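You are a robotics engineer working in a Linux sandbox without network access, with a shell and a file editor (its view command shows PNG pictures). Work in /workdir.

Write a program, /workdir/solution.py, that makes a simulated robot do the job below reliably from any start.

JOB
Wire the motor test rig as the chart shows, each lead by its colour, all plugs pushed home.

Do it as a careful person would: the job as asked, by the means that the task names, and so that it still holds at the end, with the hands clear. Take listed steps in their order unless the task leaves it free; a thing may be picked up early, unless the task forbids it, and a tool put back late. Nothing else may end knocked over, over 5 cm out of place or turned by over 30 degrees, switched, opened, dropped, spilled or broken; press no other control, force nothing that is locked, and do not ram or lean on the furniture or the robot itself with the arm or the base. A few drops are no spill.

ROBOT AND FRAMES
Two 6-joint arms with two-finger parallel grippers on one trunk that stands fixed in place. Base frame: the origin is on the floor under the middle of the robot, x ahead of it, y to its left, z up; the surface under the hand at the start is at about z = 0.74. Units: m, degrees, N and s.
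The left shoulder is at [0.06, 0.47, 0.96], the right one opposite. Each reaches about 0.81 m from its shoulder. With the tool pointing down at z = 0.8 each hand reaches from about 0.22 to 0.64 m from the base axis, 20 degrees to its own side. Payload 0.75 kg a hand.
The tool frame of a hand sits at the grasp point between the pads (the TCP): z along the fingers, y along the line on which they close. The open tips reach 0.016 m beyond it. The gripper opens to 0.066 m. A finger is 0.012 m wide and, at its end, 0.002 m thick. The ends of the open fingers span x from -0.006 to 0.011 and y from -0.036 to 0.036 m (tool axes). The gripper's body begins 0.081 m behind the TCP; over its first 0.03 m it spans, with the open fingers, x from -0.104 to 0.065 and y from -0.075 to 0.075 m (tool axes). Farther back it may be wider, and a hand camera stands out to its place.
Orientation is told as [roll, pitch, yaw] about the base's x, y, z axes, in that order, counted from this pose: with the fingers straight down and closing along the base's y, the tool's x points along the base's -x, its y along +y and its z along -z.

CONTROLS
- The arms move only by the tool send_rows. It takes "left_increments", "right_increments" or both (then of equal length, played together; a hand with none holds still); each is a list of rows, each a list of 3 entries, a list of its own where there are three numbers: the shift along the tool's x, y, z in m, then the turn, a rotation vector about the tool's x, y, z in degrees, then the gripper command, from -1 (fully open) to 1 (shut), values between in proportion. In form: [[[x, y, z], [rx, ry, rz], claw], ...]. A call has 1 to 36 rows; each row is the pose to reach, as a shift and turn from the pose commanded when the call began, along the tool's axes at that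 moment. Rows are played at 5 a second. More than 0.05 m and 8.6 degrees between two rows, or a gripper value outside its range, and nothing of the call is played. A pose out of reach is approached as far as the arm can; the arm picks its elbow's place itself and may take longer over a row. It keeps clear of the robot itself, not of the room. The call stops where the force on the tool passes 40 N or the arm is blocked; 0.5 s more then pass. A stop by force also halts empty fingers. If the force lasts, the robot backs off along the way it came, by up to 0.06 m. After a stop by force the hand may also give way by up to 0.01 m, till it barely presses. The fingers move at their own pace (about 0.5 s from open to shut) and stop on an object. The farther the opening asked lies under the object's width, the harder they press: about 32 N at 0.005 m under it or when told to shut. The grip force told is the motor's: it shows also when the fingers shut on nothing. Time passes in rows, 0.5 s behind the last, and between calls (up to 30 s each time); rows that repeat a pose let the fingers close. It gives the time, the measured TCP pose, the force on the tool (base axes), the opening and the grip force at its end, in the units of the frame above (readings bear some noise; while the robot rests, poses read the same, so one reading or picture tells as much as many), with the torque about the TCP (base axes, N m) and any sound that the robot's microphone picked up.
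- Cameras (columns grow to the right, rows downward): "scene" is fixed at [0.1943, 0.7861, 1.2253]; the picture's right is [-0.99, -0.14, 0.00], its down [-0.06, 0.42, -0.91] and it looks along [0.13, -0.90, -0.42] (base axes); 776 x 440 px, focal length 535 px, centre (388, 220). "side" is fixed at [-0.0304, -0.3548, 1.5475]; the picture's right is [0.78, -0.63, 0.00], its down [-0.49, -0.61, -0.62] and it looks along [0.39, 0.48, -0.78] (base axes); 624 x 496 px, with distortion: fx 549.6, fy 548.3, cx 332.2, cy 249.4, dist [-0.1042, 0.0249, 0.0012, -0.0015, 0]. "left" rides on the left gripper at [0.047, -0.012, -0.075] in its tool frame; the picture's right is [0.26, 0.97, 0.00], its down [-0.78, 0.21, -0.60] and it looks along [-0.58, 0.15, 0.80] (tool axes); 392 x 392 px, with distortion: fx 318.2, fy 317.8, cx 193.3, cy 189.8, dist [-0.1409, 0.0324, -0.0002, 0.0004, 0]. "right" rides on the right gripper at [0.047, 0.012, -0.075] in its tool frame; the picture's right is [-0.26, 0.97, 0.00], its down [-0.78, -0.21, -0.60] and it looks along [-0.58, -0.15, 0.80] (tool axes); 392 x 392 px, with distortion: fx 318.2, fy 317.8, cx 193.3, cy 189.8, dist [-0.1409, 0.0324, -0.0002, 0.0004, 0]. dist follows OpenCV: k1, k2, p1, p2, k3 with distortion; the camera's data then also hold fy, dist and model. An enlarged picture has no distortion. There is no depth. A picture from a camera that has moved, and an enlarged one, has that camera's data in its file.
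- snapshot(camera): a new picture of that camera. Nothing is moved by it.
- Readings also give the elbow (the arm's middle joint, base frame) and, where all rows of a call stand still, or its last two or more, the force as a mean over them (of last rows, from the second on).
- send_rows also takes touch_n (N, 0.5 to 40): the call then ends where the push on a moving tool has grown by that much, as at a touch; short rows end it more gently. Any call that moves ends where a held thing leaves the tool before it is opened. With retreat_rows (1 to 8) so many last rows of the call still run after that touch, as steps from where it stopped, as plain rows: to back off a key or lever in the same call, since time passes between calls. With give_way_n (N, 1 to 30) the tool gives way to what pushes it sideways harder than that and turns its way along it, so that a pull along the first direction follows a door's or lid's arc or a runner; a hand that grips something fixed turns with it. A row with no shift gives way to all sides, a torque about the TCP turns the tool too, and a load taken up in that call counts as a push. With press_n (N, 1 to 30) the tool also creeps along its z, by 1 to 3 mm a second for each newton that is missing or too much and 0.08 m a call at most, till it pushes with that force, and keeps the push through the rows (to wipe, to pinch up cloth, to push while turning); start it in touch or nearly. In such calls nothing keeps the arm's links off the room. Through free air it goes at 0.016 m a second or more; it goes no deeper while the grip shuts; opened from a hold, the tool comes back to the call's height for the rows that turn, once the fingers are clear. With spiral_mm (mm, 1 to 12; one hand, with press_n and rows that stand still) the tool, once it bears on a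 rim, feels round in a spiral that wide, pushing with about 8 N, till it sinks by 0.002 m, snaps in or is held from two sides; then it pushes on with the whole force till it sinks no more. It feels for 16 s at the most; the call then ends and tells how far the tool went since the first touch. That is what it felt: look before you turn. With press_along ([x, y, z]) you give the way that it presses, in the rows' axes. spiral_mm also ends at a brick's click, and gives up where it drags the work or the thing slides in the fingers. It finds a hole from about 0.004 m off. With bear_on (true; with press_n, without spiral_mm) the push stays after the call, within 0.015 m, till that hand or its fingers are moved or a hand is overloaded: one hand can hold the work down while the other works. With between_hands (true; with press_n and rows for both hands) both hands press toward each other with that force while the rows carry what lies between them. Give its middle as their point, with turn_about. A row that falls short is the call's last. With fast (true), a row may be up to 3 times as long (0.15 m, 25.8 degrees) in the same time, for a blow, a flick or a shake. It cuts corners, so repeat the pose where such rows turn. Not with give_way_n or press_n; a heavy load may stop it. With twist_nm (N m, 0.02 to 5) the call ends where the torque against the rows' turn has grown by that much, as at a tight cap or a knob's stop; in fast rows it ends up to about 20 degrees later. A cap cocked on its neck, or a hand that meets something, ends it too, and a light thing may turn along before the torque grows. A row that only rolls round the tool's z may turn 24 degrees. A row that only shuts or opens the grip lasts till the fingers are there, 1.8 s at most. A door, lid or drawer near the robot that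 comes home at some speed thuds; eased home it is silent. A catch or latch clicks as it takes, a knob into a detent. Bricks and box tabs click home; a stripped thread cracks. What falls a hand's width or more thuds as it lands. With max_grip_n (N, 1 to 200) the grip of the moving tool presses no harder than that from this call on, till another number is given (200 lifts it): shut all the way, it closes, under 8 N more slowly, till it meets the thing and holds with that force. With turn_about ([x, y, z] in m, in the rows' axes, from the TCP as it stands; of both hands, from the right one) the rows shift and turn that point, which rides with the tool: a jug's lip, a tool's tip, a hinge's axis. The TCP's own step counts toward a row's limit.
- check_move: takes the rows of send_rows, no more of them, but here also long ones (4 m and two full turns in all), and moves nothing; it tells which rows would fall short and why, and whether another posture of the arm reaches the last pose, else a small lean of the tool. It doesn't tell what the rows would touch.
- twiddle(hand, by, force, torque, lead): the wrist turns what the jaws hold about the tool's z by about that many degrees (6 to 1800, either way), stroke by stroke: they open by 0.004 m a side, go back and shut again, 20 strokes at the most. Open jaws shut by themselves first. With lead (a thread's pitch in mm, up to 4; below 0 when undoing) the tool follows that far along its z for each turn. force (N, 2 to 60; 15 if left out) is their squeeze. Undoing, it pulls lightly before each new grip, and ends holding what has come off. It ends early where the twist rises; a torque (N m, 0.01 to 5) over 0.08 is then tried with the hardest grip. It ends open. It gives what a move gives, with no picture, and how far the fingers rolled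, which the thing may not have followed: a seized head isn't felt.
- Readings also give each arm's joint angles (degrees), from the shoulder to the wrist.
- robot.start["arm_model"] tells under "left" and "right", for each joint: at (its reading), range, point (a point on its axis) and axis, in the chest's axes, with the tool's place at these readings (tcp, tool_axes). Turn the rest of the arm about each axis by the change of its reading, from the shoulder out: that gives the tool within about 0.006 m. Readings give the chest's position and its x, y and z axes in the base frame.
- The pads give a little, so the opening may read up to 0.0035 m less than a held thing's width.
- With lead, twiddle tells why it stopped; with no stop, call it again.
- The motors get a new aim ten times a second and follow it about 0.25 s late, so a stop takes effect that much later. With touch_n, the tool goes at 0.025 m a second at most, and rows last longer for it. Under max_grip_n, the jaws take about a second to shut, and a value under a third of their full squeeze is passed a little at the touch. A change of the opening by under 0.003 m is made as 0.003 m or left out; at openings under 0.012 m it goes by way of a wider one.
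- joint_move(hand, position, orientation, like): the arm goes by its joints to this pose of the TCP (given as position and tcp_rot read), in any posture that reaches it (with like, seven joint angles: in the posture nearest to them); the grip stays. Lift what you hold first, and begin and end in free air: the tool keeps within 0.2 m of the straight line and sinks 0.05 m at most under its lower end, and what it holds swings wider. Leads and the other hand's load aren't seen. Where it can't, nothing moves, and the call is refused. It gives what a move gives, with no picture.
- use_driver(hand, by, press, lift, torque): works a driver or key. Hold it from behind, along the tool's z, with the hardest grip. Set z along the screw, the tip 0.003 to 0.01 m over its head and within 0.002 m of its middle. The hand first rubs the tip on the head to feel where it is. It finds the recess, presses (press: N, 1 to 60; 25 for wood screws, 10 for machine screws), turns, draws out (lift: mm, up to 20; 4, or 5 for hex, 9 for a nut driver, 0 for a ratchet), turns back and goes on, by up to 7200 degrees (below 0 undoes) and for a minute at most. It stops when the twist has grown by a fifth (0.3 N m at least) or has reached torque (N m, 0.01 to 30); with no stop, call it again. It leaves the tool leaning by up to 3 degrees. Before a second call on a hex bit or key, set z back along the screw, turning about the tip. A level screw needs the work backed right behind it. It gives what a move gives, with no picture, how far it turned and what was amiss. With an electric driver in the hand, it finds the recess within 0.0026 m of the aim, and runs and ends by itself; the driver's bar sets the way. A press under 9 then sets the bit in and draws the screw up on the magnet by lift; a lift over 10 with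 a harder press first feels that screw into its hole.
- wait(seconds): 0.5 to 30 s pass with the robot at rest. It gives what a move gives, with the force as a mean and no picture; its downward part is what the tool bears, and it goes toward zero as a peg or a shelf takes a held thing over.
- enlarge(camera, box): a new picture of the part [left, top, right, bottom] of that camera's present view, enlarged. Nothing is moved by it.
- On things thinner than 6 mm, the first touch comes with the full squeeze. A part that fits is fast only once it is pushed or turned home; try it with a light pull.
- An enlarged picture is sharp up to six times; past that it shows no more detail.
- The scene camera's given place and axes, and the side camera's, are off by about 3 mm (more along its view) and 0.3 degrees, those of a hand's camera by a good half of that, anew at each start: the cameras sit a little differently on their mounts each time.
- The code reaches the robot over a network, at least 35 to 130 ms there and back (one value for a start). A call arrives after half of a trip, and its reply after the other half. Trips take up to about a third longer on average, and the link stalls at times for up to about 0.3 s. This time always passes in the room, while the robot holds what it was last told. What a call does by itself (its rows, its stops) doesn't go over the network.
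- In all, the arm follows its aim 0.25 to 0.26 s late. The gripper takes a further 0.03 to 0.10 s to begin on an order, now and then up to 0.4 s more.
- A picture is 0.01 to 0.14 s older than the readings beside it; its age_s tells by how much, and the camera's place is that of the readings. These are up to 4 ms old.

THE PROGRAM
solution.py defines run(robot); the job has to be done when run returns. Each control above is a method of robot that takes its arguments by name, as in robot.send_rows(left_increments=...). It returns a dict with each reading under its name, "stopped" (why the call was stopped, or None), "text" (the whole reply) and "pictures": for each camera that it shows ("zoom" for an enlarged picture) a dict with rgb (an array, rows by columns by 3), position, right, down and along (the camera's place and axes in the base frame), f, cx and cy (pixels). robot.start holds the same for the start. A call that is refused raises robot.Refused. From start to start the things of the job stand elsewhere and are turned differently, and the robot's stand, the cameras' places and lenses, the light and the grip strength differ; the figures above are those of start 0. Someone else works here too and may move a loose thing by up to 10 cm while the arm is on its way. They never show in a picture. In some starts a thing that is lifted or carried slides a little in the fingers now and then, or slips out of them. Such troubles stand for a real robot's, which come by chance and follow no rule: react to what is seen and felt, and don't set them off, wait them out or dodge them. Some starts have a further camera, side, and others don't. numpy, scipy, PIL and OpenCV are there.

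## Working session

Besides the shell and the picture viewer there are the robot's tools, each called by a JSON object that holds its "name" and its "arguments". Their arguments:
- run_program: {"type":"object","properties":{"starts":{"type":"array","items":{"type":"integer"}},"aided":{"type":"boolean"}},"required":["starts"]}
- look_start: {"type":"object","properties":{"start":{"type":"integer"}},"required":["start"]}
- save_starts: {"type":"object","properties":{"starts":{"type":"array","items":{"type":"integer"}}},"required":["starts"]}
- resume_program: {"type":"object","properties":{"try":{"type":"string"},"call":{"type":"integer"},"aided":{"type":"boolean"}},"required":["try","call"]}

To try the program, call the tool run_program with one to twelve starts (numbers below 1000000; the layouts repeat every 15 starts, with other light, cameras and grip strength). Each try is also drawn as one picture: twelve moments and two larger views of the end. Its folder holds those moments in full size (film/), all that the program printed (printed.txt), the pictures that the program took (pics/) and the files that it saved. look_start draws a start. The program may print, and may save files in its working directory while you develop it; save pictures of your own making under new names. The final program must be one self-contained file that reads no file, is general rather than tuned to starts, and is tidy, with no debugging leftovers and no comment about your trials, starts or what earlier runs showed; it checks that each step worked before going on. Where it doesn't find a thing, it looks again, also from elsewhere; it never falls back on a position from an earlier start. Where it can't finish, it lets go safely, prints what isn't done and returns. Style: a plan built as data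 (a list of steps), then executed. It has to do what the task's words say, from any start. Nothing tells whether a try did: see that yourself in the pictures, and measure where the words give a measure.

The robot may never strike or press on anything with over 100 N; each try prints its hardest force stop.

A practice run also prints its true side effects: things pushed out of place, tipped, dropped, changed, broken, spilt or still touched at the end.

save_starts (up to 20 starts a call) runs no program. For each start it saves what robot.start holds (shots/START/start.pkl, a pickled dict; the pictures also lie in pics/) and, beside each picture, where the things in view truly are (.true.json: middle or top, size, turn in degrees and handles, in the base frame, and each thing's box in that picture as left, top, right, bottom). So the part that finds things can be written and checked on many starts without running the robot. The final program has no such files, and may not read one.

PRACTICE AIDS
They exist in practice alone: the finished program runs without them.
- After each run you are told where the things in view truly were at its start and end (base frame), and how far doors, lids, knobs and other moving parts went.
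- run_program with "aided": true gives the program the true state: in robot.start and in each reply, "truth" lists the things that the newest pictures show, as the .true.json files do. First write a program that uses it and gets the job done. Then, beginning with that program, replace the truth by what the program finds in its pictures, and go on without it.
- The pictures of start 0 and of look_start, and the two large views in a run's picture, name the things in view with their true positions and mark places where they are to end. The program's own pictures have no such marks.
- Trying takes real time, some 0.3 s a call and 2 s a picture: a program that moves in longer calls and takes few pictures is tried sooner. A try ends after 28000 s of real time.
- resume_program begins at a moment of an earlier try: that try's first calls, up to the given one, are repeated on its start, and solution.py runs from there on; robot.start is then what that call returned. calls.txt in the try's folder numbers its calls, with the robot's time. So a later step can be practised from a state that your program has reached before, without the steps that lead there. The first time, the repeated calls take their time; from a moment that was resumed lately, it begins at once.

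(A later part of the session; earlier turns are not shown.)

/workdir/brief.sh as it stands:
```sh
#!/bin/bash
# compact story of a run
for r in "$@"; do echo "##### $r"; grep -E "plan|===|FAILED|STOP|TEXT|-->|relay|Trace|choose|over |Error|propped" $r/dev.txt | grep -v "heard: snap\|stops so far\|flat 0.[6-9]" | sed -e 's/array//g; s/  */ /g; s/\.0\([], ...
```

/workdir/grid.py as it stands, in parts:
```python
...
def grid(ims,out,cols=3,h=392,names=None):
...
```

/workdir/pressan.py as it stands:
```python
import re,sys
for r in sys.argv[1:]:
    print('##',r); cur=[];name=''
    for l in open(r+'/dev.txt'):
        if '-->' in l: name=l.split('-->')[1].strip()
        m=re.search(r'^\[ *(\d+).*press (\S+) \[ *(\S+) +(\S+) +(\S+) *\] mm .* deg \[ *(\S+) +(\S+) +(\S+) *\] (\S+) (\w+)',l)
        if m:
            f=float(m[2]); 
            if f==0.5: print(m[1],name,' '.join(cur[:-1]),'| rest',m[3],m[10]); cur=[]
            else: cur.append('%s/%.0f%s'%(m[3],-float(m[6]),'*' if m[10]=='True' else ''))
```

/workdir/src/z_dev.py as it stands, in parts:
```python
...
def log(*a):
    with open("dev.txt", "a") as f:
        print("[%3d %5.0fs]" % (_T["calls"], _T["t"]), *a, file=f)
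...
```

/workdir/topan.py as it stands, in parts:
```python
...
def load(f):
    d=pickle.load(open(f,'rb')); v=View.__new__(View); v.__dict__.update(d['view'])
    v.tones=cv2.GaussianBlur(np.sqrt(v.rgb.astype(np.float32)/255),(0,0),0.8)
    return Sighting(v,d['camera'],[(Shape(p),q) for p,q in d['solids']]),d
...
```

```bash
cd /workdir && ls runs/019_start11 runs/019_start11/pics | head -30; ls runs/019_start11/pics | sed -n '150,200p' | tr '\n' ' '; cat grid.py tr.py toprgb.py
```

```text
runs/019_start11:
calls.txt
dev.txt
film
film.png
fits
log.pkl
pics
printed.txt
solution.py
tops

runs/019_start11/pics:
000_left.json
000_left.png
000_right.json
000_right.png
000_scene.json
000_scene.png
000_side.json
000_side.png
002_left.json
002_left.png
004_right.json
004_right.png
005_scene.json
005_scene.png
006_side.json
006_side.png
009_left.json
200_zoom.png 202_left.json 202_left.png 203_zoom.json 203_zoom.png 208_zoom.json 208_zoom.png 210_left.json 210_left.png 211_zoom.json 211_zoom.png 213_left.json 213_left.png 214_zoom.json 214_zoom.png 216_left.json 216_left.png 217_zoom.json 217_zoom.png 232_right.json 232_right.png 234_right.json 234_right.png 237_right.json 237_right.png 239_right.json 239_right.png 240_zoom.json 240_zoom.png 242_right.json 242_right.png 243_zoom.json 243_zoom.png 247_zoom.json 247_zoom.png 250_right.json 250_right.png 251_zoom.json 251_zoom.png 253_right.json 253_right.png 254_zoom.json 254_zoom.png 256_right.json 256_right.png 257_zoom.json 257_zoom.png 270_right.json 270_right.png 272_right.json 272_right.png import sys, numpy as np, cv2
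def grid(ims,out,cols=3,h=392,names=None):
    t=[]
    for i,im in enumerate(ims):
        im=cv2.resize(im,(int(im.shape[1]*h/im.shape[0]),h),interpolation=cv2.INTER_AREA if im.shape[0]>h else cv2.INTER_CUBIC).copy()
        if names: cv2.putText(im,str(names[i]),(3,16),0,0.55,(255,0,255),2)
        t.append(im)
    rows=[np.hstack(t[i:i+cols]) for i in range(0,len(t),cols)]
    W=max(r.shape[1] for r in rows)
    cv2.imwrite(out,np.vstack([np.pad(r,((0,0),(0,W-r.shape[1]),(0,0))) for r in rows]))
if __name__=='__main__':
    out,cols,h=sys.argv[1],int(sys.argv[2]),int(sys.argv[3]); f=sys.argv[4:]
    grid([cv2.imread(a) for a in f],out,cols,h,[a.split('/')[-1][:-4] for a in f])
import pickle,sys,numpy as np
L=pickle.load(open(sys.argv[1]+'/log.pkl','rb'))['log']
for i in range(int(sys.argv[3]),int(sys.argv[4])+1):
    n,k,o=L[i-1]; t=o.get('truth') or []
    t=t['things'] if isinstance(t,dict) else t
    h='left' if 'left' in str(k)[:30] else 'right'
    print(i,n[:4],[(a['centre'],a['yaw'],a.get('size')) for a in t if a['name'].startswith(sys.argv[2]) and 'banana' in a['name']],o.get(h+'_position'),o.get(h+'_tcp_rot'),o.get(h+'_ft_torque'),o.get(h+'_grasp_force'))
import sys,pickle,numpy as np,cv2
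from topan import *
ims=[];names=[]
for f in sys.argv[3:]:
    s,d=load(f); im=s.view.rgb[...,::-1].copy(); im=cv2.resize(im,None,fx=2,fy=2,interpolation=cv2.INTER_CUBIC)
    ims.append(im); names.append(f[-7:-4])
grid(ims,'v/a.png',int(sys.argv[1]),int(sys.argv[2]),names)
```

```bash
cd /workdir && ls runs/019_start11/film; ls runs/019_start11/pics | grep png | awk -F_ '$1>=266 && $1<=350' | tr '\n' ' '; grep -nE "^\[(31[0-9]|32[0-9]|33[0-9]|34[0-9]) " runs/019_start11/dev.txt | grep -v " fit " | cut -c1-190 | sed 's/  */ /g'
```

```text
00_0s.png
01_36s.png
02_77s.png
03_132s.png
04_190s.png
05_264s.png
06_371s.png
07_515s.png
08_672s.png
09_831s.png
10_971s.png
11_1115s.png
270_right.png 272_right.png 273_zoom.png 276_right.png 277_zoom.png 282_zoom.png 284_right.png 285_zoom.png 287_right.png 288_zoom.png 290_right.png 291_zoom.png 305_right.png 307_right.png 310_right.png 312_right.png 313_zoom.png 316_right.png 317_zoom.png 321_zoom.png 323_right.png 324_zoom.png 327_right.png 328_zoom.png 330_right.png 331_zoom.png 346_right.png 348_right.png 350_right.png 485:[310 442s] choose [-121.3 -46.6] 60 ('-3.1 r2.6 right tilt 20 along -3', [-80.0, 0.0], [-104.0, 0.0])
486:[310 442s] --> OUT B
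487:[311 448s] go right [-174.9 -138.7 81.1] miss [ 1.1 -1.6 -0.5] mm [-0.3 -0.2 0.1] deg [ 47. 10. 133. 13. 21. -30.] [-0.3 0.8 2. ]
491:[313 448s] lying 0.91 tint 0.88 [ 0.5 1.7 -0.4] mm [ 0. 0. -0.1] deg z 5.6 TRUE[8 4 0] 0
492:[314 451s] go right [-167.9 -125.7 45. ] miss [-1.2 -0.3 0.3] mm [-0.1 -0.2 -0. ] deg [ 48. 18. 130. 18. 15. -35.] [-1.4 -1.3 0.8]
493:[315 454s] go right [-138.9 -76. 24.4] miss [0.4 0.4 0.7] mm [ 0.1 0.2 -0. ] deg [ 50. 28. 118. 11. 17. -25.] [-1.9 -2.7 0.3]
497:[317 454s] lying 0.97 tint 0.96 [-1.1 -0. 0.3] mm [0. 0. 3.6] deg z 6.0 TRUE[8 4 0] 1
498:[318 456s] go right [-130. -61. 24.7] miss [-0.3 1. 0. ] mm [ 0.1 -0.3 0.1] deg [ 50. 30. 113. 13. 21. -31.] [-1.2 -1.6 0.5]
502:[320 456s] lying 0.98 tint 0.89 [-2.6 1.8 0. ] mm [0. 0. 2.5] deg z 6.0 TRUE[7 4 0] 0
503:[321 458s] go right [-127. -48.6 20.7] miss [ 0.4 0.3 -0.6] mm [-0.1 0.2 -0. ] deg [ 50. 31. 110. 14. 22. -34.] [-2.3 -1.9 0.4]
504:[322 464s] width 0.012
505:[323 468s] STOP stopped in row 12 (right hand): the force on the tool passed its limit at 46 N (the readings are from after the stop); the commanded pose is now the measured one
506:[323 468s] FAILED connect ['blue'] the right arm was stopped
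507:[324 469s] go right [-132.9 -99.9 61.9] miss [-11.7 -3.4 -2.2] mm [-0.6 0.4 1. ] deg [ 46. 19. 126. 32. 9. -54.] [17.4 13.2 -6.4]
508:[326 473s] go right [-154. -125.1 108.6] miss [1.1 1.6 2.2] mm [ 0.2 -0.4 0.2] deg [ 46. 7. 132. 16. 18. -39.] [ 1.1 0.7 -1.8]
509:[327 477s] === connect blue ['OUT B']
510:[328 480s] go right [-170. -46.6 170. ] miss [-5. 4.2 -3.4] mm [0.4 0.6 0.4] deg [53. 23. 87. 6. 79. 47.] [-2. -2.7 -0.7]
512:[329 480s] cand blue [-132.5 -72. ] 68 blob 1.03 [0.64] TRUE[10 1 -1] -3
513:[329 480s] cand blue [-152. -138.] 64 blob 0.49 [0.49] TRUE[-12 -61 -1] -6
514:[329 480s] cand blue [-177.5 -184.5] -120 blob 0.46 [0.21] TRUE[ -38 -110 -1] 168
515:[330 483s] go right [-190. -2.9 170. ] miss [-1. -0.2 -0.8] mm [ 0. -0.1 0. ] deg [58. 29. 79. 7. 81. 52.] [-1.8 -2.7 -0.2]
517:[332 486s] go right [-120. -132.9 170. ] miss [ 1.3 -5. 4.8] mm [ 0.1 -0.6 0.3] deg [42. 20. 94. 5. 77. 35.] [ 3.2 3. -0.3]
519:[333 486s] choose [-129.9 -72.9] 69 ('-6.1 r0.0 right tilt 20 along -3', [-80.0, 0.0], [-104.0, 0.0])
520:[333 486s] --> OUT B
521:[334 492s] go right [-167.9 -172.5 81.1] miss [ 1.6 -3.6 -0.1] mm [-0.7 0.2 0. ] deg [ 40. 8. 136. 28. 23. -60.] [0.1 0.5 0.6]
527:[336 492s] flat 0.77 propped 0.89 [1.9 2.9 0.2] mm [-7. -0.5 2.9] deg
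528:[336 492s] lying 0.77 tint 0.75 [-2. 3.2 -0.1] mm [0. 0. 3.] deg z 5.9 TRUE[ 8 4 -1] 0
529:[337 495s] go right [-160.7 -158.7 45.3] miss [-0.3 0.4 -0.2] mm [ 0. -0.2 -0.3] deg [ 40. 16. 133. 36. 20. -72.] [-1.8 -1.5 1.2]
530:[338 499s] go right [-143. -104. 24.6] miss [0.6 0.7 0.2] mm [ 0.2 0.3 -0.3] deg [ 45. 25. 122. 30. 19. -60.] [-1.8 -2.2 0.7]
534:[340 499s] lying 0.86 tint 0.78 [ 0.3 1. -0.2] mm [0. 0. 0.] deg z 5.8 TRUE[ 8 5 -1] 0
535:[341 501s] go right [-137.2 -85.8 24.5] miss [-0.9 -0. 1. ] mm [ 0.1 0.1 -0.3] deg [ 47. 28. 118. 26. 21. -55.] [-1.1 -2. 1.5]
539:[343 501s] lying 0.95 tint 0.79 [ 0.1 -0.6 -0.2] mm [0. 0. 0.1] deg z 5.5 TRUE[ 8 5 -2] 0
540:[344 503s] go right [-133.4 -75. 20.2] miss [-0.1 0.1 0.1] mm [-0. -0.2 0.3] deg [ 47. 29. 115. 25. 21. -53.] [-1.8 -1.9 0.4]
541:[345 504s] width 0.0112
542:[346 508s] TEXT ['heard: pop']
543:[346 508s] go right [-164.7 -173.1 49.7] miss [-0.7 -3.3 -4.1] mm [-0.5 0.2 -0.3] deg [ 38. 14. 135. 38. 20. -74.] [ 0.9 0. -2.9]
547:[347 508s] held 0.81 [-1.2 -0.2 0.3] mm [-0.3 -0.8 -0.9] deg TRUE[ 9 4 -1] 1
548:[348 515s] go right [-61.6 -65.9 47.5] miss [2.8 4.5 4.6] mm [ 0.6 -0.4 0.4] deg [ 51. 35. 98. -26. 40. 64.] [-2. -1.9 1.5]
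```

View /workdir/runs/019_start11/film.png

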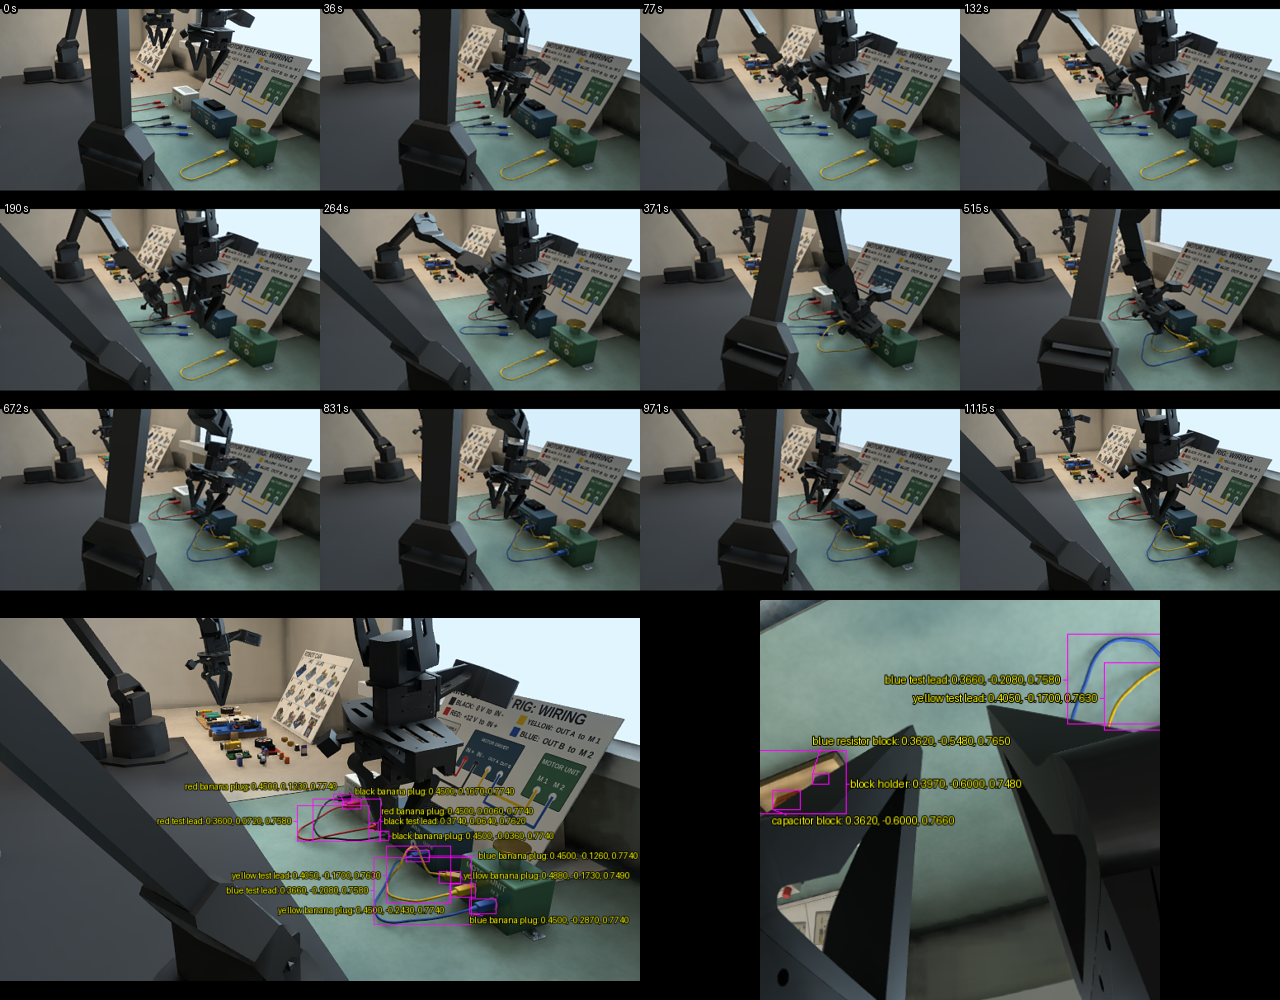

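```bash
cd /workdir && P=runs/019_start11/pics; python3 grid.py v/a.png 4 392 $P/305_right.png $P/307_right.png $P/310_right.png $P/312_right.png $P/316_right.png $P/323_right.png $P/327_right.png $P/330_right.png $P/346_right.png $P/348_right.png $P/350_right.png runs/019_start11/tops/310.png; ls $P | grep png | awk -F_ '$1>=300 && $1<=350' | tr '\n' ' '; head -330 runs/019_start11/calls.txt | tail -30 | cut -c1-100
```

```text
305_right.png 307_right.png 310_right.png 312_right.png 313_zoom.png 316_right.png 317_zoom.png 321_zoom.png 323_right.png 324_zoom.png 327_right.png 328_zoom.png 330_right.png 331_zoom.png 346_right.png 348_right.png 350_right.png 301 428.7 s send_rows
302 430.9 s send_rows
303 432.3 s send_rows
304 434.3 s send_rows
305 436.9 s send_rows
306 437.0 s snapshot
307 439.8 s send_rows
308 439.9 s snapshot
309 442.5 s send_rows
310 442.5 s snapshot
311 448.2 s send_rows
312 448.2 s snapshot
313 448.6 s enlarge
314 450.9 s send_rows
315 454.1 s send_rows
316 454.1 s snapshot
317 454.5 s enlarge
318 456.1 s send_rows
319 456.1 s snapshot
320 456.5 s enlarge
321 458.1 s send_rows
322 464.0 s send_rows
323 467.5 s send_rows
324 468.9 s send_rows
325 470.3 s send_rows
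326 472.6 s send_rows
327 476.8 s send_rows
328 479.9 s send_rows
329 480.0 s snapshot
330 483.0 s send_rows
```

View /workdir/v/a.png

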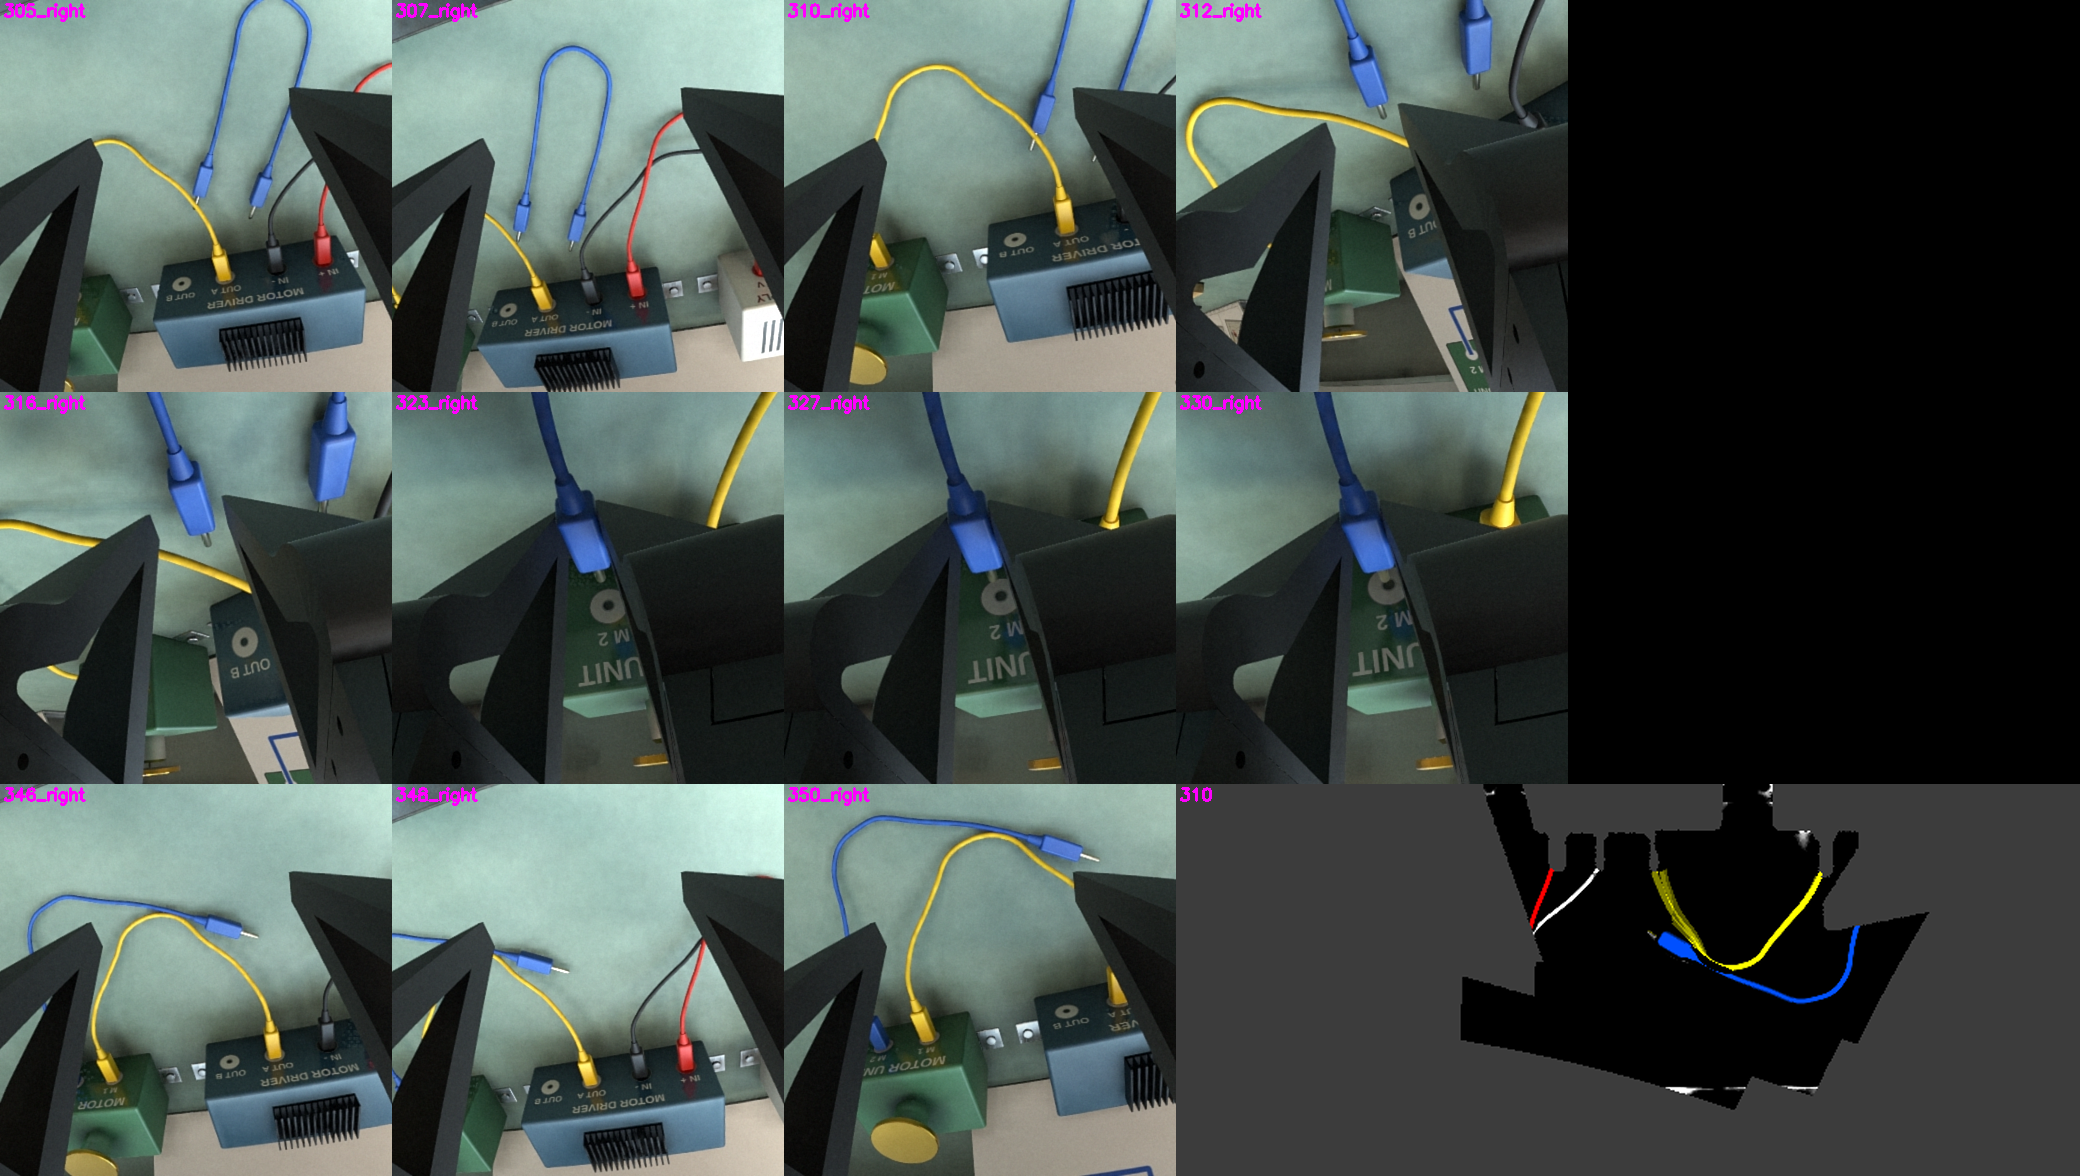

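```bash
cd /workdir && P=runs/019_start11/pics; F=$(ls $P | grep png | awk -F_ '$1>350 && $1<=400' | head -18 | sed "s#^#$P/#"); python3 grid.py v/a.png 6 330 $F
```

```text
(no output)
```

View /workdir/v/a.png

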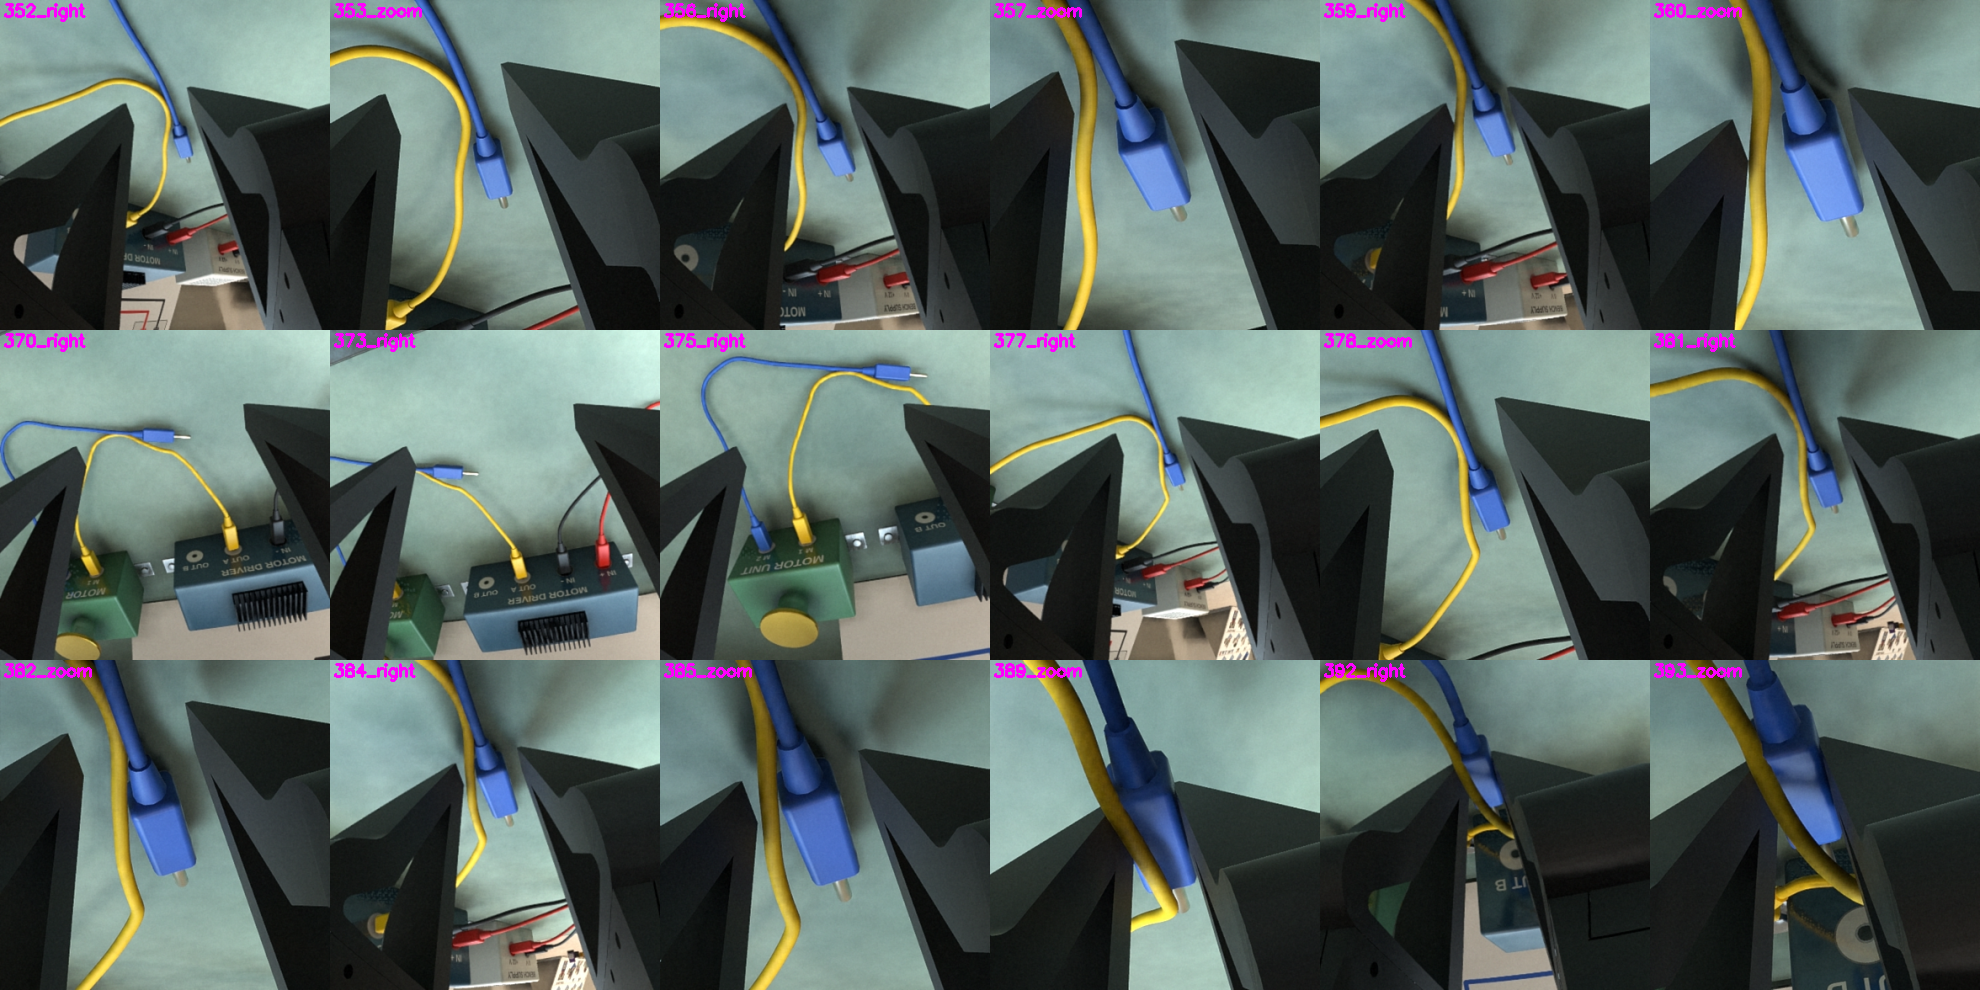

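```bash
cd /workdir && ./brief.sh runs/019_start10 | awk '!/FAILED connect|=== connect yellow/ || c++<8' | head -60; cat > pic.py <<'E'
"""pic.py run from to [cols h]: the pictures that the program took between two calls"""
import sys,pickle,glob,cv2
from grid import grid
run,a,b=sys.argv[1],int(sys.argv[2]),int(sys.argv[3])
L=pickle.load(open(run+'/log.pkl','rb'))['log']
files=sorted((f for f in glob.glob(run+'/pics/*.png')),key=lambda f:int(f.split('/')[-1].split('_')[0]))
calls=[(i+1,n) for i,(n,k,o) in enumerate(L) if n in('snapshot','enlarge')]
files=[f for f in files if not f.split('/')[-1].startswith('000')]
print(len(files),len(calls))
sel=[(c,f) for (c,n),f in zip(calls,files) if a<=c<=b and (n=='snapshot' or len(sys.argv)>6)]
grid([cv2.imread(f) for c,f in sel],'v/a.png',int(sys.argv[4]) if len(sys.argv)>4 else 5,int(sys.argv[5]) if len(sys.argv)>5 else 330,[c for c,f in sel])
E
python3 pic.py runs/019_start11 306 316
```

```text
##### runs/019_start10
[ 37 52s] over {('yellow', 'blue'): 2, ('blue', 'yellow'): 4}
[ 37 52s] plan ('red', 'black', 'blue', 'yellow')
[ 37 52s] === connect red ['+12 V', 'IN +']
[ 43 68s] [-104.8 186.2] -17 ('5.1 r1.3 left 20 -3', [0, 0], [-0, 0])
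[ 43 68s] [-121.1 136.8] -16 ('3.4 r0.0 left 25 -3', [-30, 0], [-66, 0])
[ 43 68s] --> IN +
[ 75 112s] === connect red ['+12 V']
[ 81 121s] [-127.9 182. ] 63 ('7.8 r0.0 left 30 -3', [0, 0], [-24, 0])
[ 81 121s] --> +12 V
[110 163s] === connect black ['0 V', 'IN -']
[117 178s] [-93. 38.7] 38 ('-1.0 r0.0 left 25 -3', [0, 0], [-12, 0])
[117 178s] [-60.8 -2.3] 38 ('-2.0 r0.0 right 35 -3', [0, 0], [-7.2, 5.7])
[117 178s] --> 0 V
[149 224s] === connect black ['IN -']
[156 238s] [-92.7 44.7] -44 ('-2.5 r0.6 left 25 2', [0, 0], [0, -0])
[156 238s] --> IN -
[166 252s] flat 0.45 propped 0.45 [ 0.5 -2. -0.8] mm [-0.1 0.7 -1.5] deg
[166 252s] FAILED connect ['black'] the black plug is not where it was seen
[169 261s] === connect black ['IN -']
[176 275s] [-92.5 46.9] -65 ('-3.1 r0.0 left 30 -8', [-60, 0], [-96, 0])
[176 275s] --> IN -
[211 334s] === connect blue ['OUT B', 'M 2']
[218 347s] [ -79.7 -111.5] 28 ('8.5 r0.0 right 25 -3', [0, 0], [0, 0])
[218 347s] [ -29.2 -156. ] 28 ('6.4 r0.0 right 25 -3', [-15, 0], [-39.3, 13])
[218 347s] --> M 2
[250 387s] === connect blue ['OUT B']
[252 391s] [ -79. -112.3] 35 ('7.0 r0.0 right 20 -3', [0, 0], [-0, 0])
[252 391s] --> OUT B
[311 466s] === connect yellow ['OUT A', 'M 1']
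[317 476s] [ -29.9 -245.9] -26 None
[317 476s] [ -59.2 -278.9] -53 ('7.7 r0.0 right 30 -3', [0, 0], [-24, 0])
[317 476s] --> M 1
[346 516s] === connect yellow ['OUT A']
[352 525s] [ -48.6 -239.4] -52 ('-12.9 r5.1 right 30 -8', [-60, 16], [-110, 16])
[352 525s] --> OUT A
[358 536s] flat 0.48 propped 0.59 [-1.2 -1. 3.8] mm [-17.3 -0.9 -3.6] deg
[358 536s] FAILED connect ['yellow'] the yellow plug is not where it was seen
[361 546s] === connect yellow ['OUT A']
[367 555s] [ -23.4 -258.4] -33 None
[367 555s] drag [ -23.4 -258.4] -33 ('-14.4 r0.0 right 30 -35', [-45, 0], [-36, -36])
[379 572s] FAILED connect ['yellow'] the yellow plug is not where it was seen
[383 583s] === connect yellow ['OUT A']
[389 592s] [ -9.4 -284.9] -46 None
[389 592s] drag [ -9.4 -284.9] -46 None
[389 592s] FAILED connect ['yellow'] the yellow plug lies where no hand can take it
[430 644s] [ -9.8 -284.3] -46 None
[430 644s] drag [ -9.8 -284.3] -46 None
[437 655s] [ -9.6 -284.6] -46 None
[437 655s] drag [ -9.6 -284.6] -46 None
[444 670s] [ -10.4 -285.1] 140 None
[444 670s] drag [ -10.4 -285.1] 140 ('-21.2 r2.5 right 30 -35', [-15, 0], [36, 48])
[448 684s] flat 0.58 propped 0.68 [3.2 0.2 2.5] mm [-0. -6.7 -2.4] deg
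[452 691s] flat 0.45 propped 0.75 [-1.3 0.5 0.8] mm [ 7.9 -7.4 0.2] deg
[466 719s] [ -9.9 -284.2] -46 None
[466 719s] drag [ -9.9 -284.2] -46 None
[475 738s] [ -9.9 -284.4] -46 None
[475 738s] drag [ -9.9 -284.4] -46 None
[484 763s] [ -9.9 -284.6] -46 None
[484 763s] drag [ -9.9 -284.6] -46 None
320 320
```

```bash
cd /workdir && python3 pic.py runs/019_start10 311 389 7 280
```

```text
319 319
```

View /workdir/v/a.png

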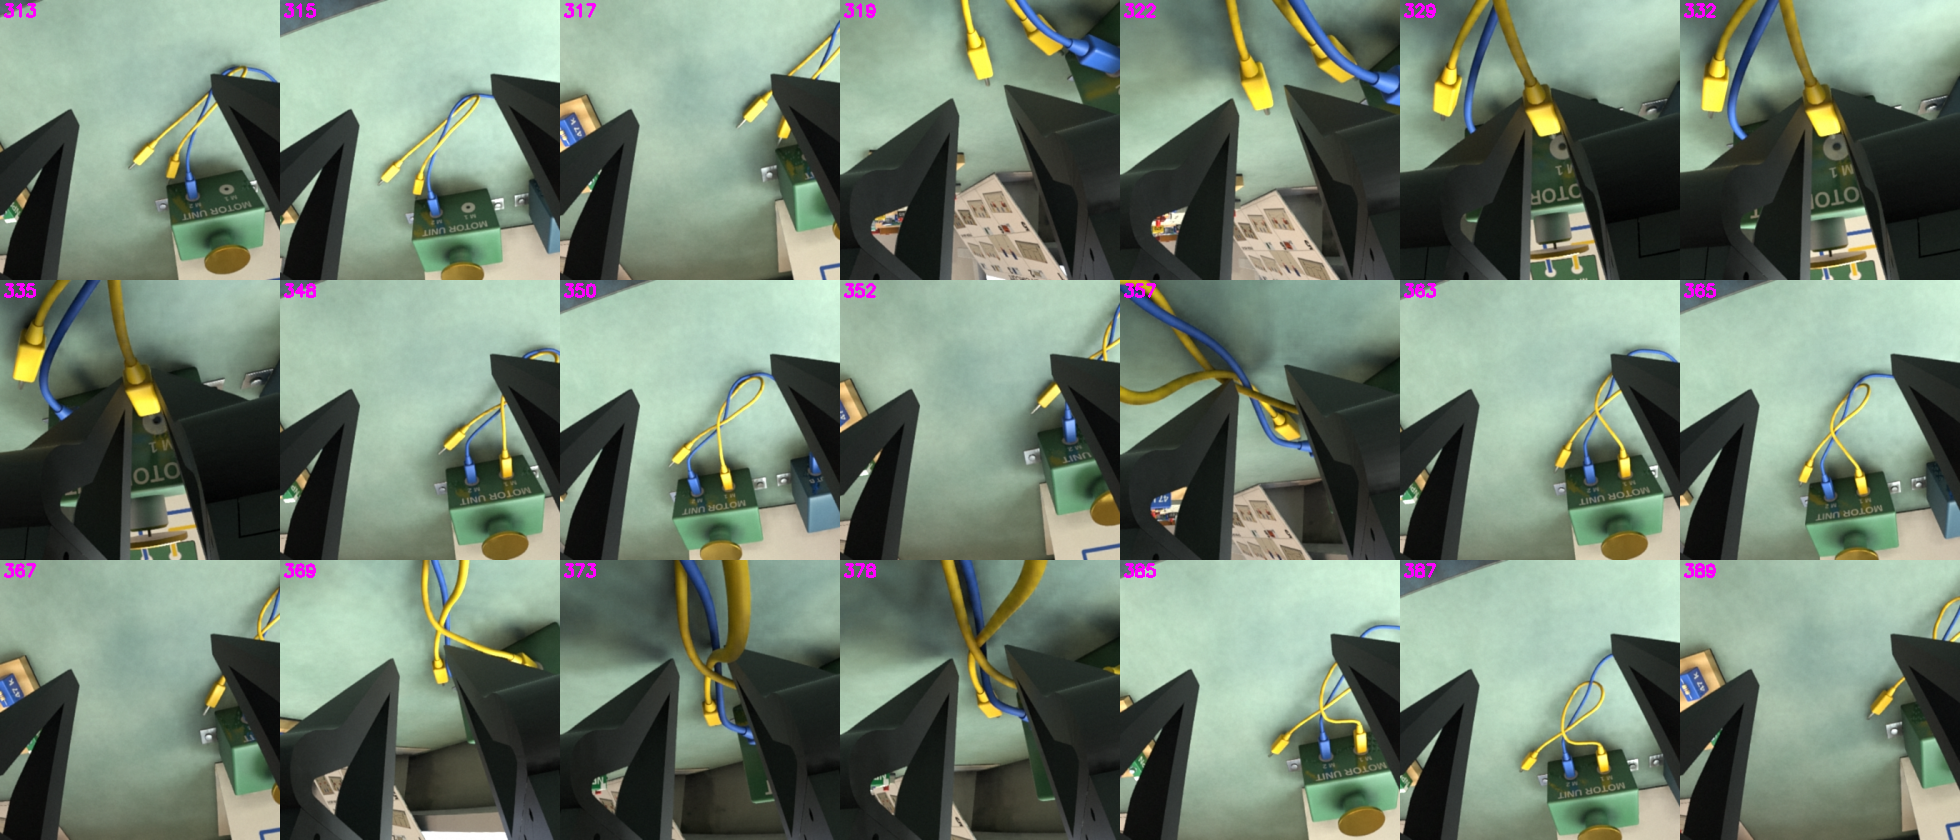

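```bash
cd /workdir && ./brief.sh runs/019_start13 runs/019_start1 | cut -c1-110; python3 pressan.py runs/019_start1 runs/019_start13 runs/019_start10 runs/019_start11 | cut -c1-200
```

```text
##### runs/019_start13
[ 37 53s] over {('black', 'blue'): 4, ('red', 'black'): 1, ('blue', 'black'): 2}
[ 37 53s] plan ('black', 'yellow', 'blue', 'red')
[ 37 53s] === connect black ['0 V', 'IN -']
[ 45 73s] [-107.3 78.3] -36 ('-6.3 r2.7 left 10 2', [-45, -8], [-45, -8])
[ 45 73s] [-138.2 36.5] -35 ('0.8 r0.0 right 15 -3', [-45, -8], [-45, -8])
[ 45 73s] --> 0 V
[ 63 102s] FAILED connect ['black'] the plug sits badly in the fingers
[ 69 117s] === connect black ['0 V', 'IN -']
[ 76 131s] [-148.9 98.8] -36 ('4.5 r0.0 left 20 -3', [0, 0], [-24, -0])
[ 76 131s] [-164.7 68. ] -27 ('-41.7 r40.0 right 15 -3', [0, 0], [-0, -0])
[ 76 131s] --> 0 V
[108 178s] === connect black ['IN -']
[116 191s] [-177.2 73.1] -64 ('-46.6 r40.0 right 10 2', [0, 0], [-0, 0])
[116 191s] drag [-177.2 73.1] -64 ('-15.7 r0.0 left 0 -3', [-60, 8], [60, 0])
[123 212s] flat 0.32 propped 0.42 [-7.1 2.3 -8.2] mm [ 8.4 4.6 -3.1] deg
[123 212s] FAILED connect ['black'] the black plug is not where it was seen
[126 222s] === connect black ['IN -']
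[133 237s] [-181.7 73.2] 91 ('3.6 r1.3 right 30 -3', [0, 0], [-36, 0])
[133 237s] --> IN -
[136 243s] FAILED connect ['black'] the black plug lies the other way round
[139 253s] === connect black ['IN -']
[147 267s] [-182. 73.3] -88 ('-33.8 r21.5 right 15 2', [0, 0], [0, 0])
[147 267s] drag [-182. 73.3] -88 ('-2.8 r0.0 left 30 2', [-30, 0], [48, 24])
[175 317s] [-163.8 46.6] 88 ('6.4 r0.0 right 30 -3', [-15, 0], [-39, 0])
[175 317s] --> IN -
[178 324s] FAILED connect ['black'] the black plug lies the other way round
[179 330s] === connect yellow ['OUT A', 'M 1']
[185 338s] [ -81.2 -229.3] 32 ('3.9 r0.0 right 10 -3', [0, 0], [-0, 0])
[185 338s] [ -53. -273.3] 32 ('2.5 r0.0 right 10 -3', [0, 0], [-14.5, 9])
[185 338s] --> OUT A
[214 378s] === connect yellow ['M 1']
[221 388s] [ -86.3 -204.2] -61 ('5.8 r0.0 right 30 -3', [-30, 0], [-30, 0])
[221 388s] --> M 1
[255 433s] === connect blue ['OUT B', 'M 2']
[261 442s] [-25.4 47.8] -37 None
[261 442s] [-89.1 -13.6] -50 ('5.7 r0.1 right 25 -3', [-30, 0], [-30, 0])
[261 442s] --> M 2
[297 489s] === connect blue ['OUT B']
[304 498s] [-105.3 -35.7] 51 ('-11.4 r9.0 right 20 -3', [-60, 16], [-60, 16])
[304 498s] drag [-105.3 -35.7] 51 ('-11.8 r9.0 right 20 -3', [-45, -8], [-24, 24])
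[324 532s] [-140. -41.9] 81 ('2.4 r0.0 right 25 -3', [-80, 8], [-92, 8])
[324 532s] --> OUT B
[335 554s] FAILED connect ['blue'] the right hand is held up
[338 559s] STOP stopped in row 6 (right hand): the force on the tool passed its limit at 47 N (the readings ar
[339 561s] STOP stopped in row 6 (right hand): the force on the tool passed its limit at 49 N (the readings ar
[339 561s] === connect blue ['OUT B']
[345 572s] [-107. -128.] 56 ('0.4 r0.0 right 15 -3', [-60, 0], [-84, 0])
[345 572s] --> OUT B
[378 619s] === connect red ['+12 V', 'IN +']
[386 633s] [-120.1 239.3] 20 ('5.8 r1.2 left 30 -3', [-15, 0], [-15, -0])
[386 633s] [-105.9 191.9] 20 ('9.7 r0.3 left 30 -3', [0, 0], [0, 0])
[386 633s] --> IN +
[431 695s] === connect red ['+12 V']
[437 705s] [-111.2 234.9] 60 ('3.3 r0.0 left 30 -3', [-45, 0], [-69, 0])
[437 705s] --> +12 V
[513 806s] STOP stopped in row 6 (right hand): the arm was blocked; the commanded pose is now the measured one
[517 816s] FAILED inspect ['OUT A'] the plug in OUT A is not home
[543 849s] === connect black ['IN -']
[552 865s] [-128.3 64.6] 95 ('3.3 r0.0 right 30 -3', [-30, 0], [-66, 0])
[552 865s] --> IN -
[555 872s] FAILED connect ['black'] the black plug lies the other way round
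[556 879s] === connect black ['IN -']
[564 895s] [-128. 64.9] -80 ('-17.7 r9.0 left 30 2', [-45, 8], [-57, 8])
[564 895s] --> IN -
[571 910s] flat 0.49 propped 0.55 [-2.9 -3.2 -5.8] mm [-9.2 -3.9 -7.4] deg
[571 910s] FAILED connect ['black'] the black plug is not where it was seen
[574 922s] === connect black ['IN -']
[581 935s] [-129.8 52.7] -69 ('-5.8 r0.0 right 10 -3', [0, 0], [-24, 0])
[581 935s] --> IN -
##### runs/019_start1
[ 37 52s] over {}
[ 37 52s] plan ('red', 'black', 'yellow', 'blue')
[ 37 52s] === connect red ['+12 V', 'IN +']
[ 43 68s] [-49. 248.5] -22 ('3.2 r0.0 left 10 -3', [0, 0], [-19.5, -7.9])
[ 43 68s] [-69.1 200.2] -23 ('2.1 r0.7 left 10 -3', [-15, 0], [-15, 0])
[ 43 68s] --> IN +
[ 90 119s] FAILED connect ['red'] the plug sits badly in the fingers
[ 96 133s] === connect red ['+12 V', 'IN +']
[ 98 136s] [-63.3 219.6] -34 ('-3.3 r0.0 left 10 -8', [0, 0], [-5.6, -3.7])
[ 98 136s] [-78.5 202.4] -19 ('1.0 r0.0 left 10 -8', [0, 0], [0, 0])
[ 98 136s] --> IN +
[130 182s] === connect red ['+12 V']
[132 185s] [-64.5 207.9] 41 ('6.5 r0.0 left 20 -3', [0, 0], [-4.2, 3.6])
[132 185s] --> +12 V
[199 267s] === connect black ['0 V', 'IN -']
[211 292s] [-32.8 116.4] -12 ('4.7 r0.0 left 15 -3', [0, 0], [-36.4, -7.6])
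[211 292s] [-44. 65.7] -11 ('-6.6 r9.0 left 25 -3', [-80, -16], [-80, -16])
[211 292s] --> 0 V
[242 335s] === connect black ['IN -']
[254 352s] [-29.7 64. ] -24 ('-16.4 r22.5 left 20 -3', [0, 0], [-36.9, -16.1])
[254 352s] drag [-29.7 64. ] -24 ('0.6 r2.5 left 20 -3', [0, 0], [-36, -36])
[274 385s] [-52. 12.] -59 ('6.6 r0.0 left 25 -3', [0, 0], [-9.1, -15.5])
[274 385s] --> IN -
[304 430s] === connect yellow ['OUT A', 'M 1']
[306 433s] [-147.7 -133.9] 26 ('7.0 r0.5 left 30 -3', [0, 0], [0, -0])
[306 433s] [-125.5 -181.6] 23 ('8.4 r1.6 right 30 -3', [0, 0], [0, 0])
[306 433s] --> OUT A
[336 476s] === connect yellow ['M 1']
[345 498s] [-125.2 -165.1] -65 ('-0.1 r0.0 right 10 -3', [-15, 0], [-27, 0])
[345 498s] --> M 1
[379 547s] === connect blue ['OUT B', 'M 2']
[386 560s] [-121.5 7.4] 4 ('9.3 r0.0 left 30 -3', [0, 0], [-0, -0])
[386 560s] [-116.4 -45.5] 6 ('-27.7 r20.0 right 35 -3', [-15, 0], [-15, 0])
[386 560s] --> OUT B
[444 635s] STOP stopped in row 4 (left hand): the arm was blocked; the commanded pose is now the measured one
[462 663s] FAILED connect ['blue'] the plug does not go into OUT B
[468 676s] === connect blue ['OUT B', 'M 2']
[474 685s] [-118.5 12. ] 25 ('7.7 r0.0 left 25 -3', [-15, 0], [-15, 0])
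[474 685s] [-71. -67.3] 5 ('-2.7 r0.0 right 30 -3', [0, 0], [0, -0])
[474 685s] --> M 2
[508 734s] === connect blue ['OUT B']
[515 747s] [-88.1 0.7] 72 ('6.1 r0.0 left 30 2', [0, 0], [-12, 0])
[515 747s] --> OUT B
## runs/019_start1
72 IN + 1.1/8 1.1/12 1.3/17 | rest 8.6 False
87 IN + 0.6/7 1./11 1.4/13 | rest 1.3 False
128 IN + 3.6/3 4.8/6 6./10 10.1/12 11.4/20 12.2/24 13./23 16.7/26* | rest 16.5 True
164 +12 V 2.7/4 3.3/7 5.5/8 8.9/9 10.8/18 11./25 11.1/29 11.6/32 12.1/33 | rest 12.6 False
179 +12 V 2./8 2.1/14 2.1/16 | rest 2. False
197 +12 V 3.6/3 7./6 11./7 13.5/16 13.9/21 18./22* | rest 18. True
240 0 V 4.3/4 6.1/7 9.4/7 10.9/13 12.3/19 13.4/24 17.6/23* | rest 17.5 True
302 IN - 4.6/4 8.3/4 11.1/9 12.5/14 13.3/19 17.5/18* | rest 17.3 True
334 OUT A 2.5/4 4.7/5 8.9/5 11.6/13 13.1/18 17.1/21* | rest 16.7 True
377 M 1 4./5 6.5/6 10.8/8 12.8/15 16.9/20* | rest 16.7 True
411 OUT B 0.3/6 0.4/8 0.3/12 | rest 0.2 False
426 OUT B 0.3/6 0.2/9 0.3/14 | rest 0.2 False
446 OUT B 3.7/3 5.4/7 9.7/10 10.7/16 11.5/19 12.4/25 12.9/27 13.6/-0 | rest 13.6 False
461 OUT B 0.3/6 0.4/7 0.5/12 | rest 0.2 False
506 M 2 2.9/8 6.7/6 11.5/9 13.4/15 17.6/16* | rest 17.7 True
543 OUT B 1.3/6 4.7/8 9.9/10 11.5/15 16.2/19* | rest 15.9 True
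## runs/019_start13
106 0 V 3.8/2 5.2/6 9.7/5 12./12 17./14* | rest 17.1 True
212 OUT A 3.6/6 5.6/6 10.5/10 11.9/16 16.6/17* | rest 16.6 True
253 M 1 4.5/4 5.9/7 10.5/6 12.4/15 17./14* | rest 16.9 True
295 M 2 5.1/4 6.5/7 9.7/6 12.4/11 13.9/18 18./18* | rest 18. True
376 OUT B 1.7/8 2.5/10 10.1/7 12.9/16 17.1/17* | rest 17. True
412 IN + 0.9/4 0.9/9 0.9/10 | rest 0.9 False
429 IN + 4.4/4 9.7/4 11.3/12 12.6/16 16.7/19* | rest 16.6 True
468 +12 V 1.1/7 1.1/9 1.1/13 | rest 1.1 False
485 +12 V 4.9/4 6.3/7 10.5/6 12.7/14 17.4/17* | rest 17.4 True
515 +12 V 9.2/7 9.9/10 10.3/12 10.5/15 11.1/18 12./22 16.1/23 16.1/1 | rest 16.2 False
610 IN - 0.9/9 2./10 9.6/8 12.4/19 16.3/23* | rest 16.2 True
## runs/019_start10
73 IN + 1./7 5./5 10.6/8 17./14* | rest 17. True
108 +12 V 5.4/3 7.1/8 11.9/8 13.6/16 18.5/17* | rest 17.9 True
147 0 V 4.2/3 6.3/7 10.8/6 12.9/14 17.5/16* | rest 17.6 True
209 IN - 2.1/8 2.5/11 10.7/6 13.9/18 18.3/23* | rest 17.8 True
248 M 2 4.9/4 8./6 11.5/12 17./13* | rest 17.1 True
277 OUT B 0.8/5 0.8/10 1.1/12 | rest 0.6 False
292 OUT B 0.8/4 0.8/8 0.9/13 | rest 0.7 False
309 OUT B 4.2/3 6./9 11./9 12.6/17 17.1/20* | rest 16.5 True
344 M 1 4.7/4 6.9/7 10.6/6 13.2/14 18./14* | rest 18. True
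## runs/019_start11
78 IN + 4.6/5 6.2/9 11.1/10 12.3/16 16.8/18* | rest 16.6 True
115 +12 V 4.3/2 5.4/5 9.4/6 12.3/10 13.7/17 17.9/17* | rest 17.7 True
154 0 V 3.9/3 5.9/6 9.6/6 12.5/14 17.4/14* | rest 17.4 True
195 IN - 4.1/4 6.4/7 10.8/9 12.7/17 17.3/20* | rest 17. True
231 OUT A 4.6/4 6.7/8 11.2/7 13.1/15 17.9/16* | rest 17.8 True
264 M 1 2.7/3 4.1/5 6.9/8 11.3/9 15.3/12 17.6/20* | rest 17.4 True
302 M 2 3.6/4 5.7/6 9.3/5 12.2/12 13.3/17 15.9/17 17.7/24* | rest 17.7 True
364 OUT B 4.8/4 6.1/8 10.6/8 12.6/17 16.9/15* | rest 17.1 True
```

```bash
cd /workdir && python3 pic.py runs/019_start13 108 178 8 250
```

```text
246 246
```

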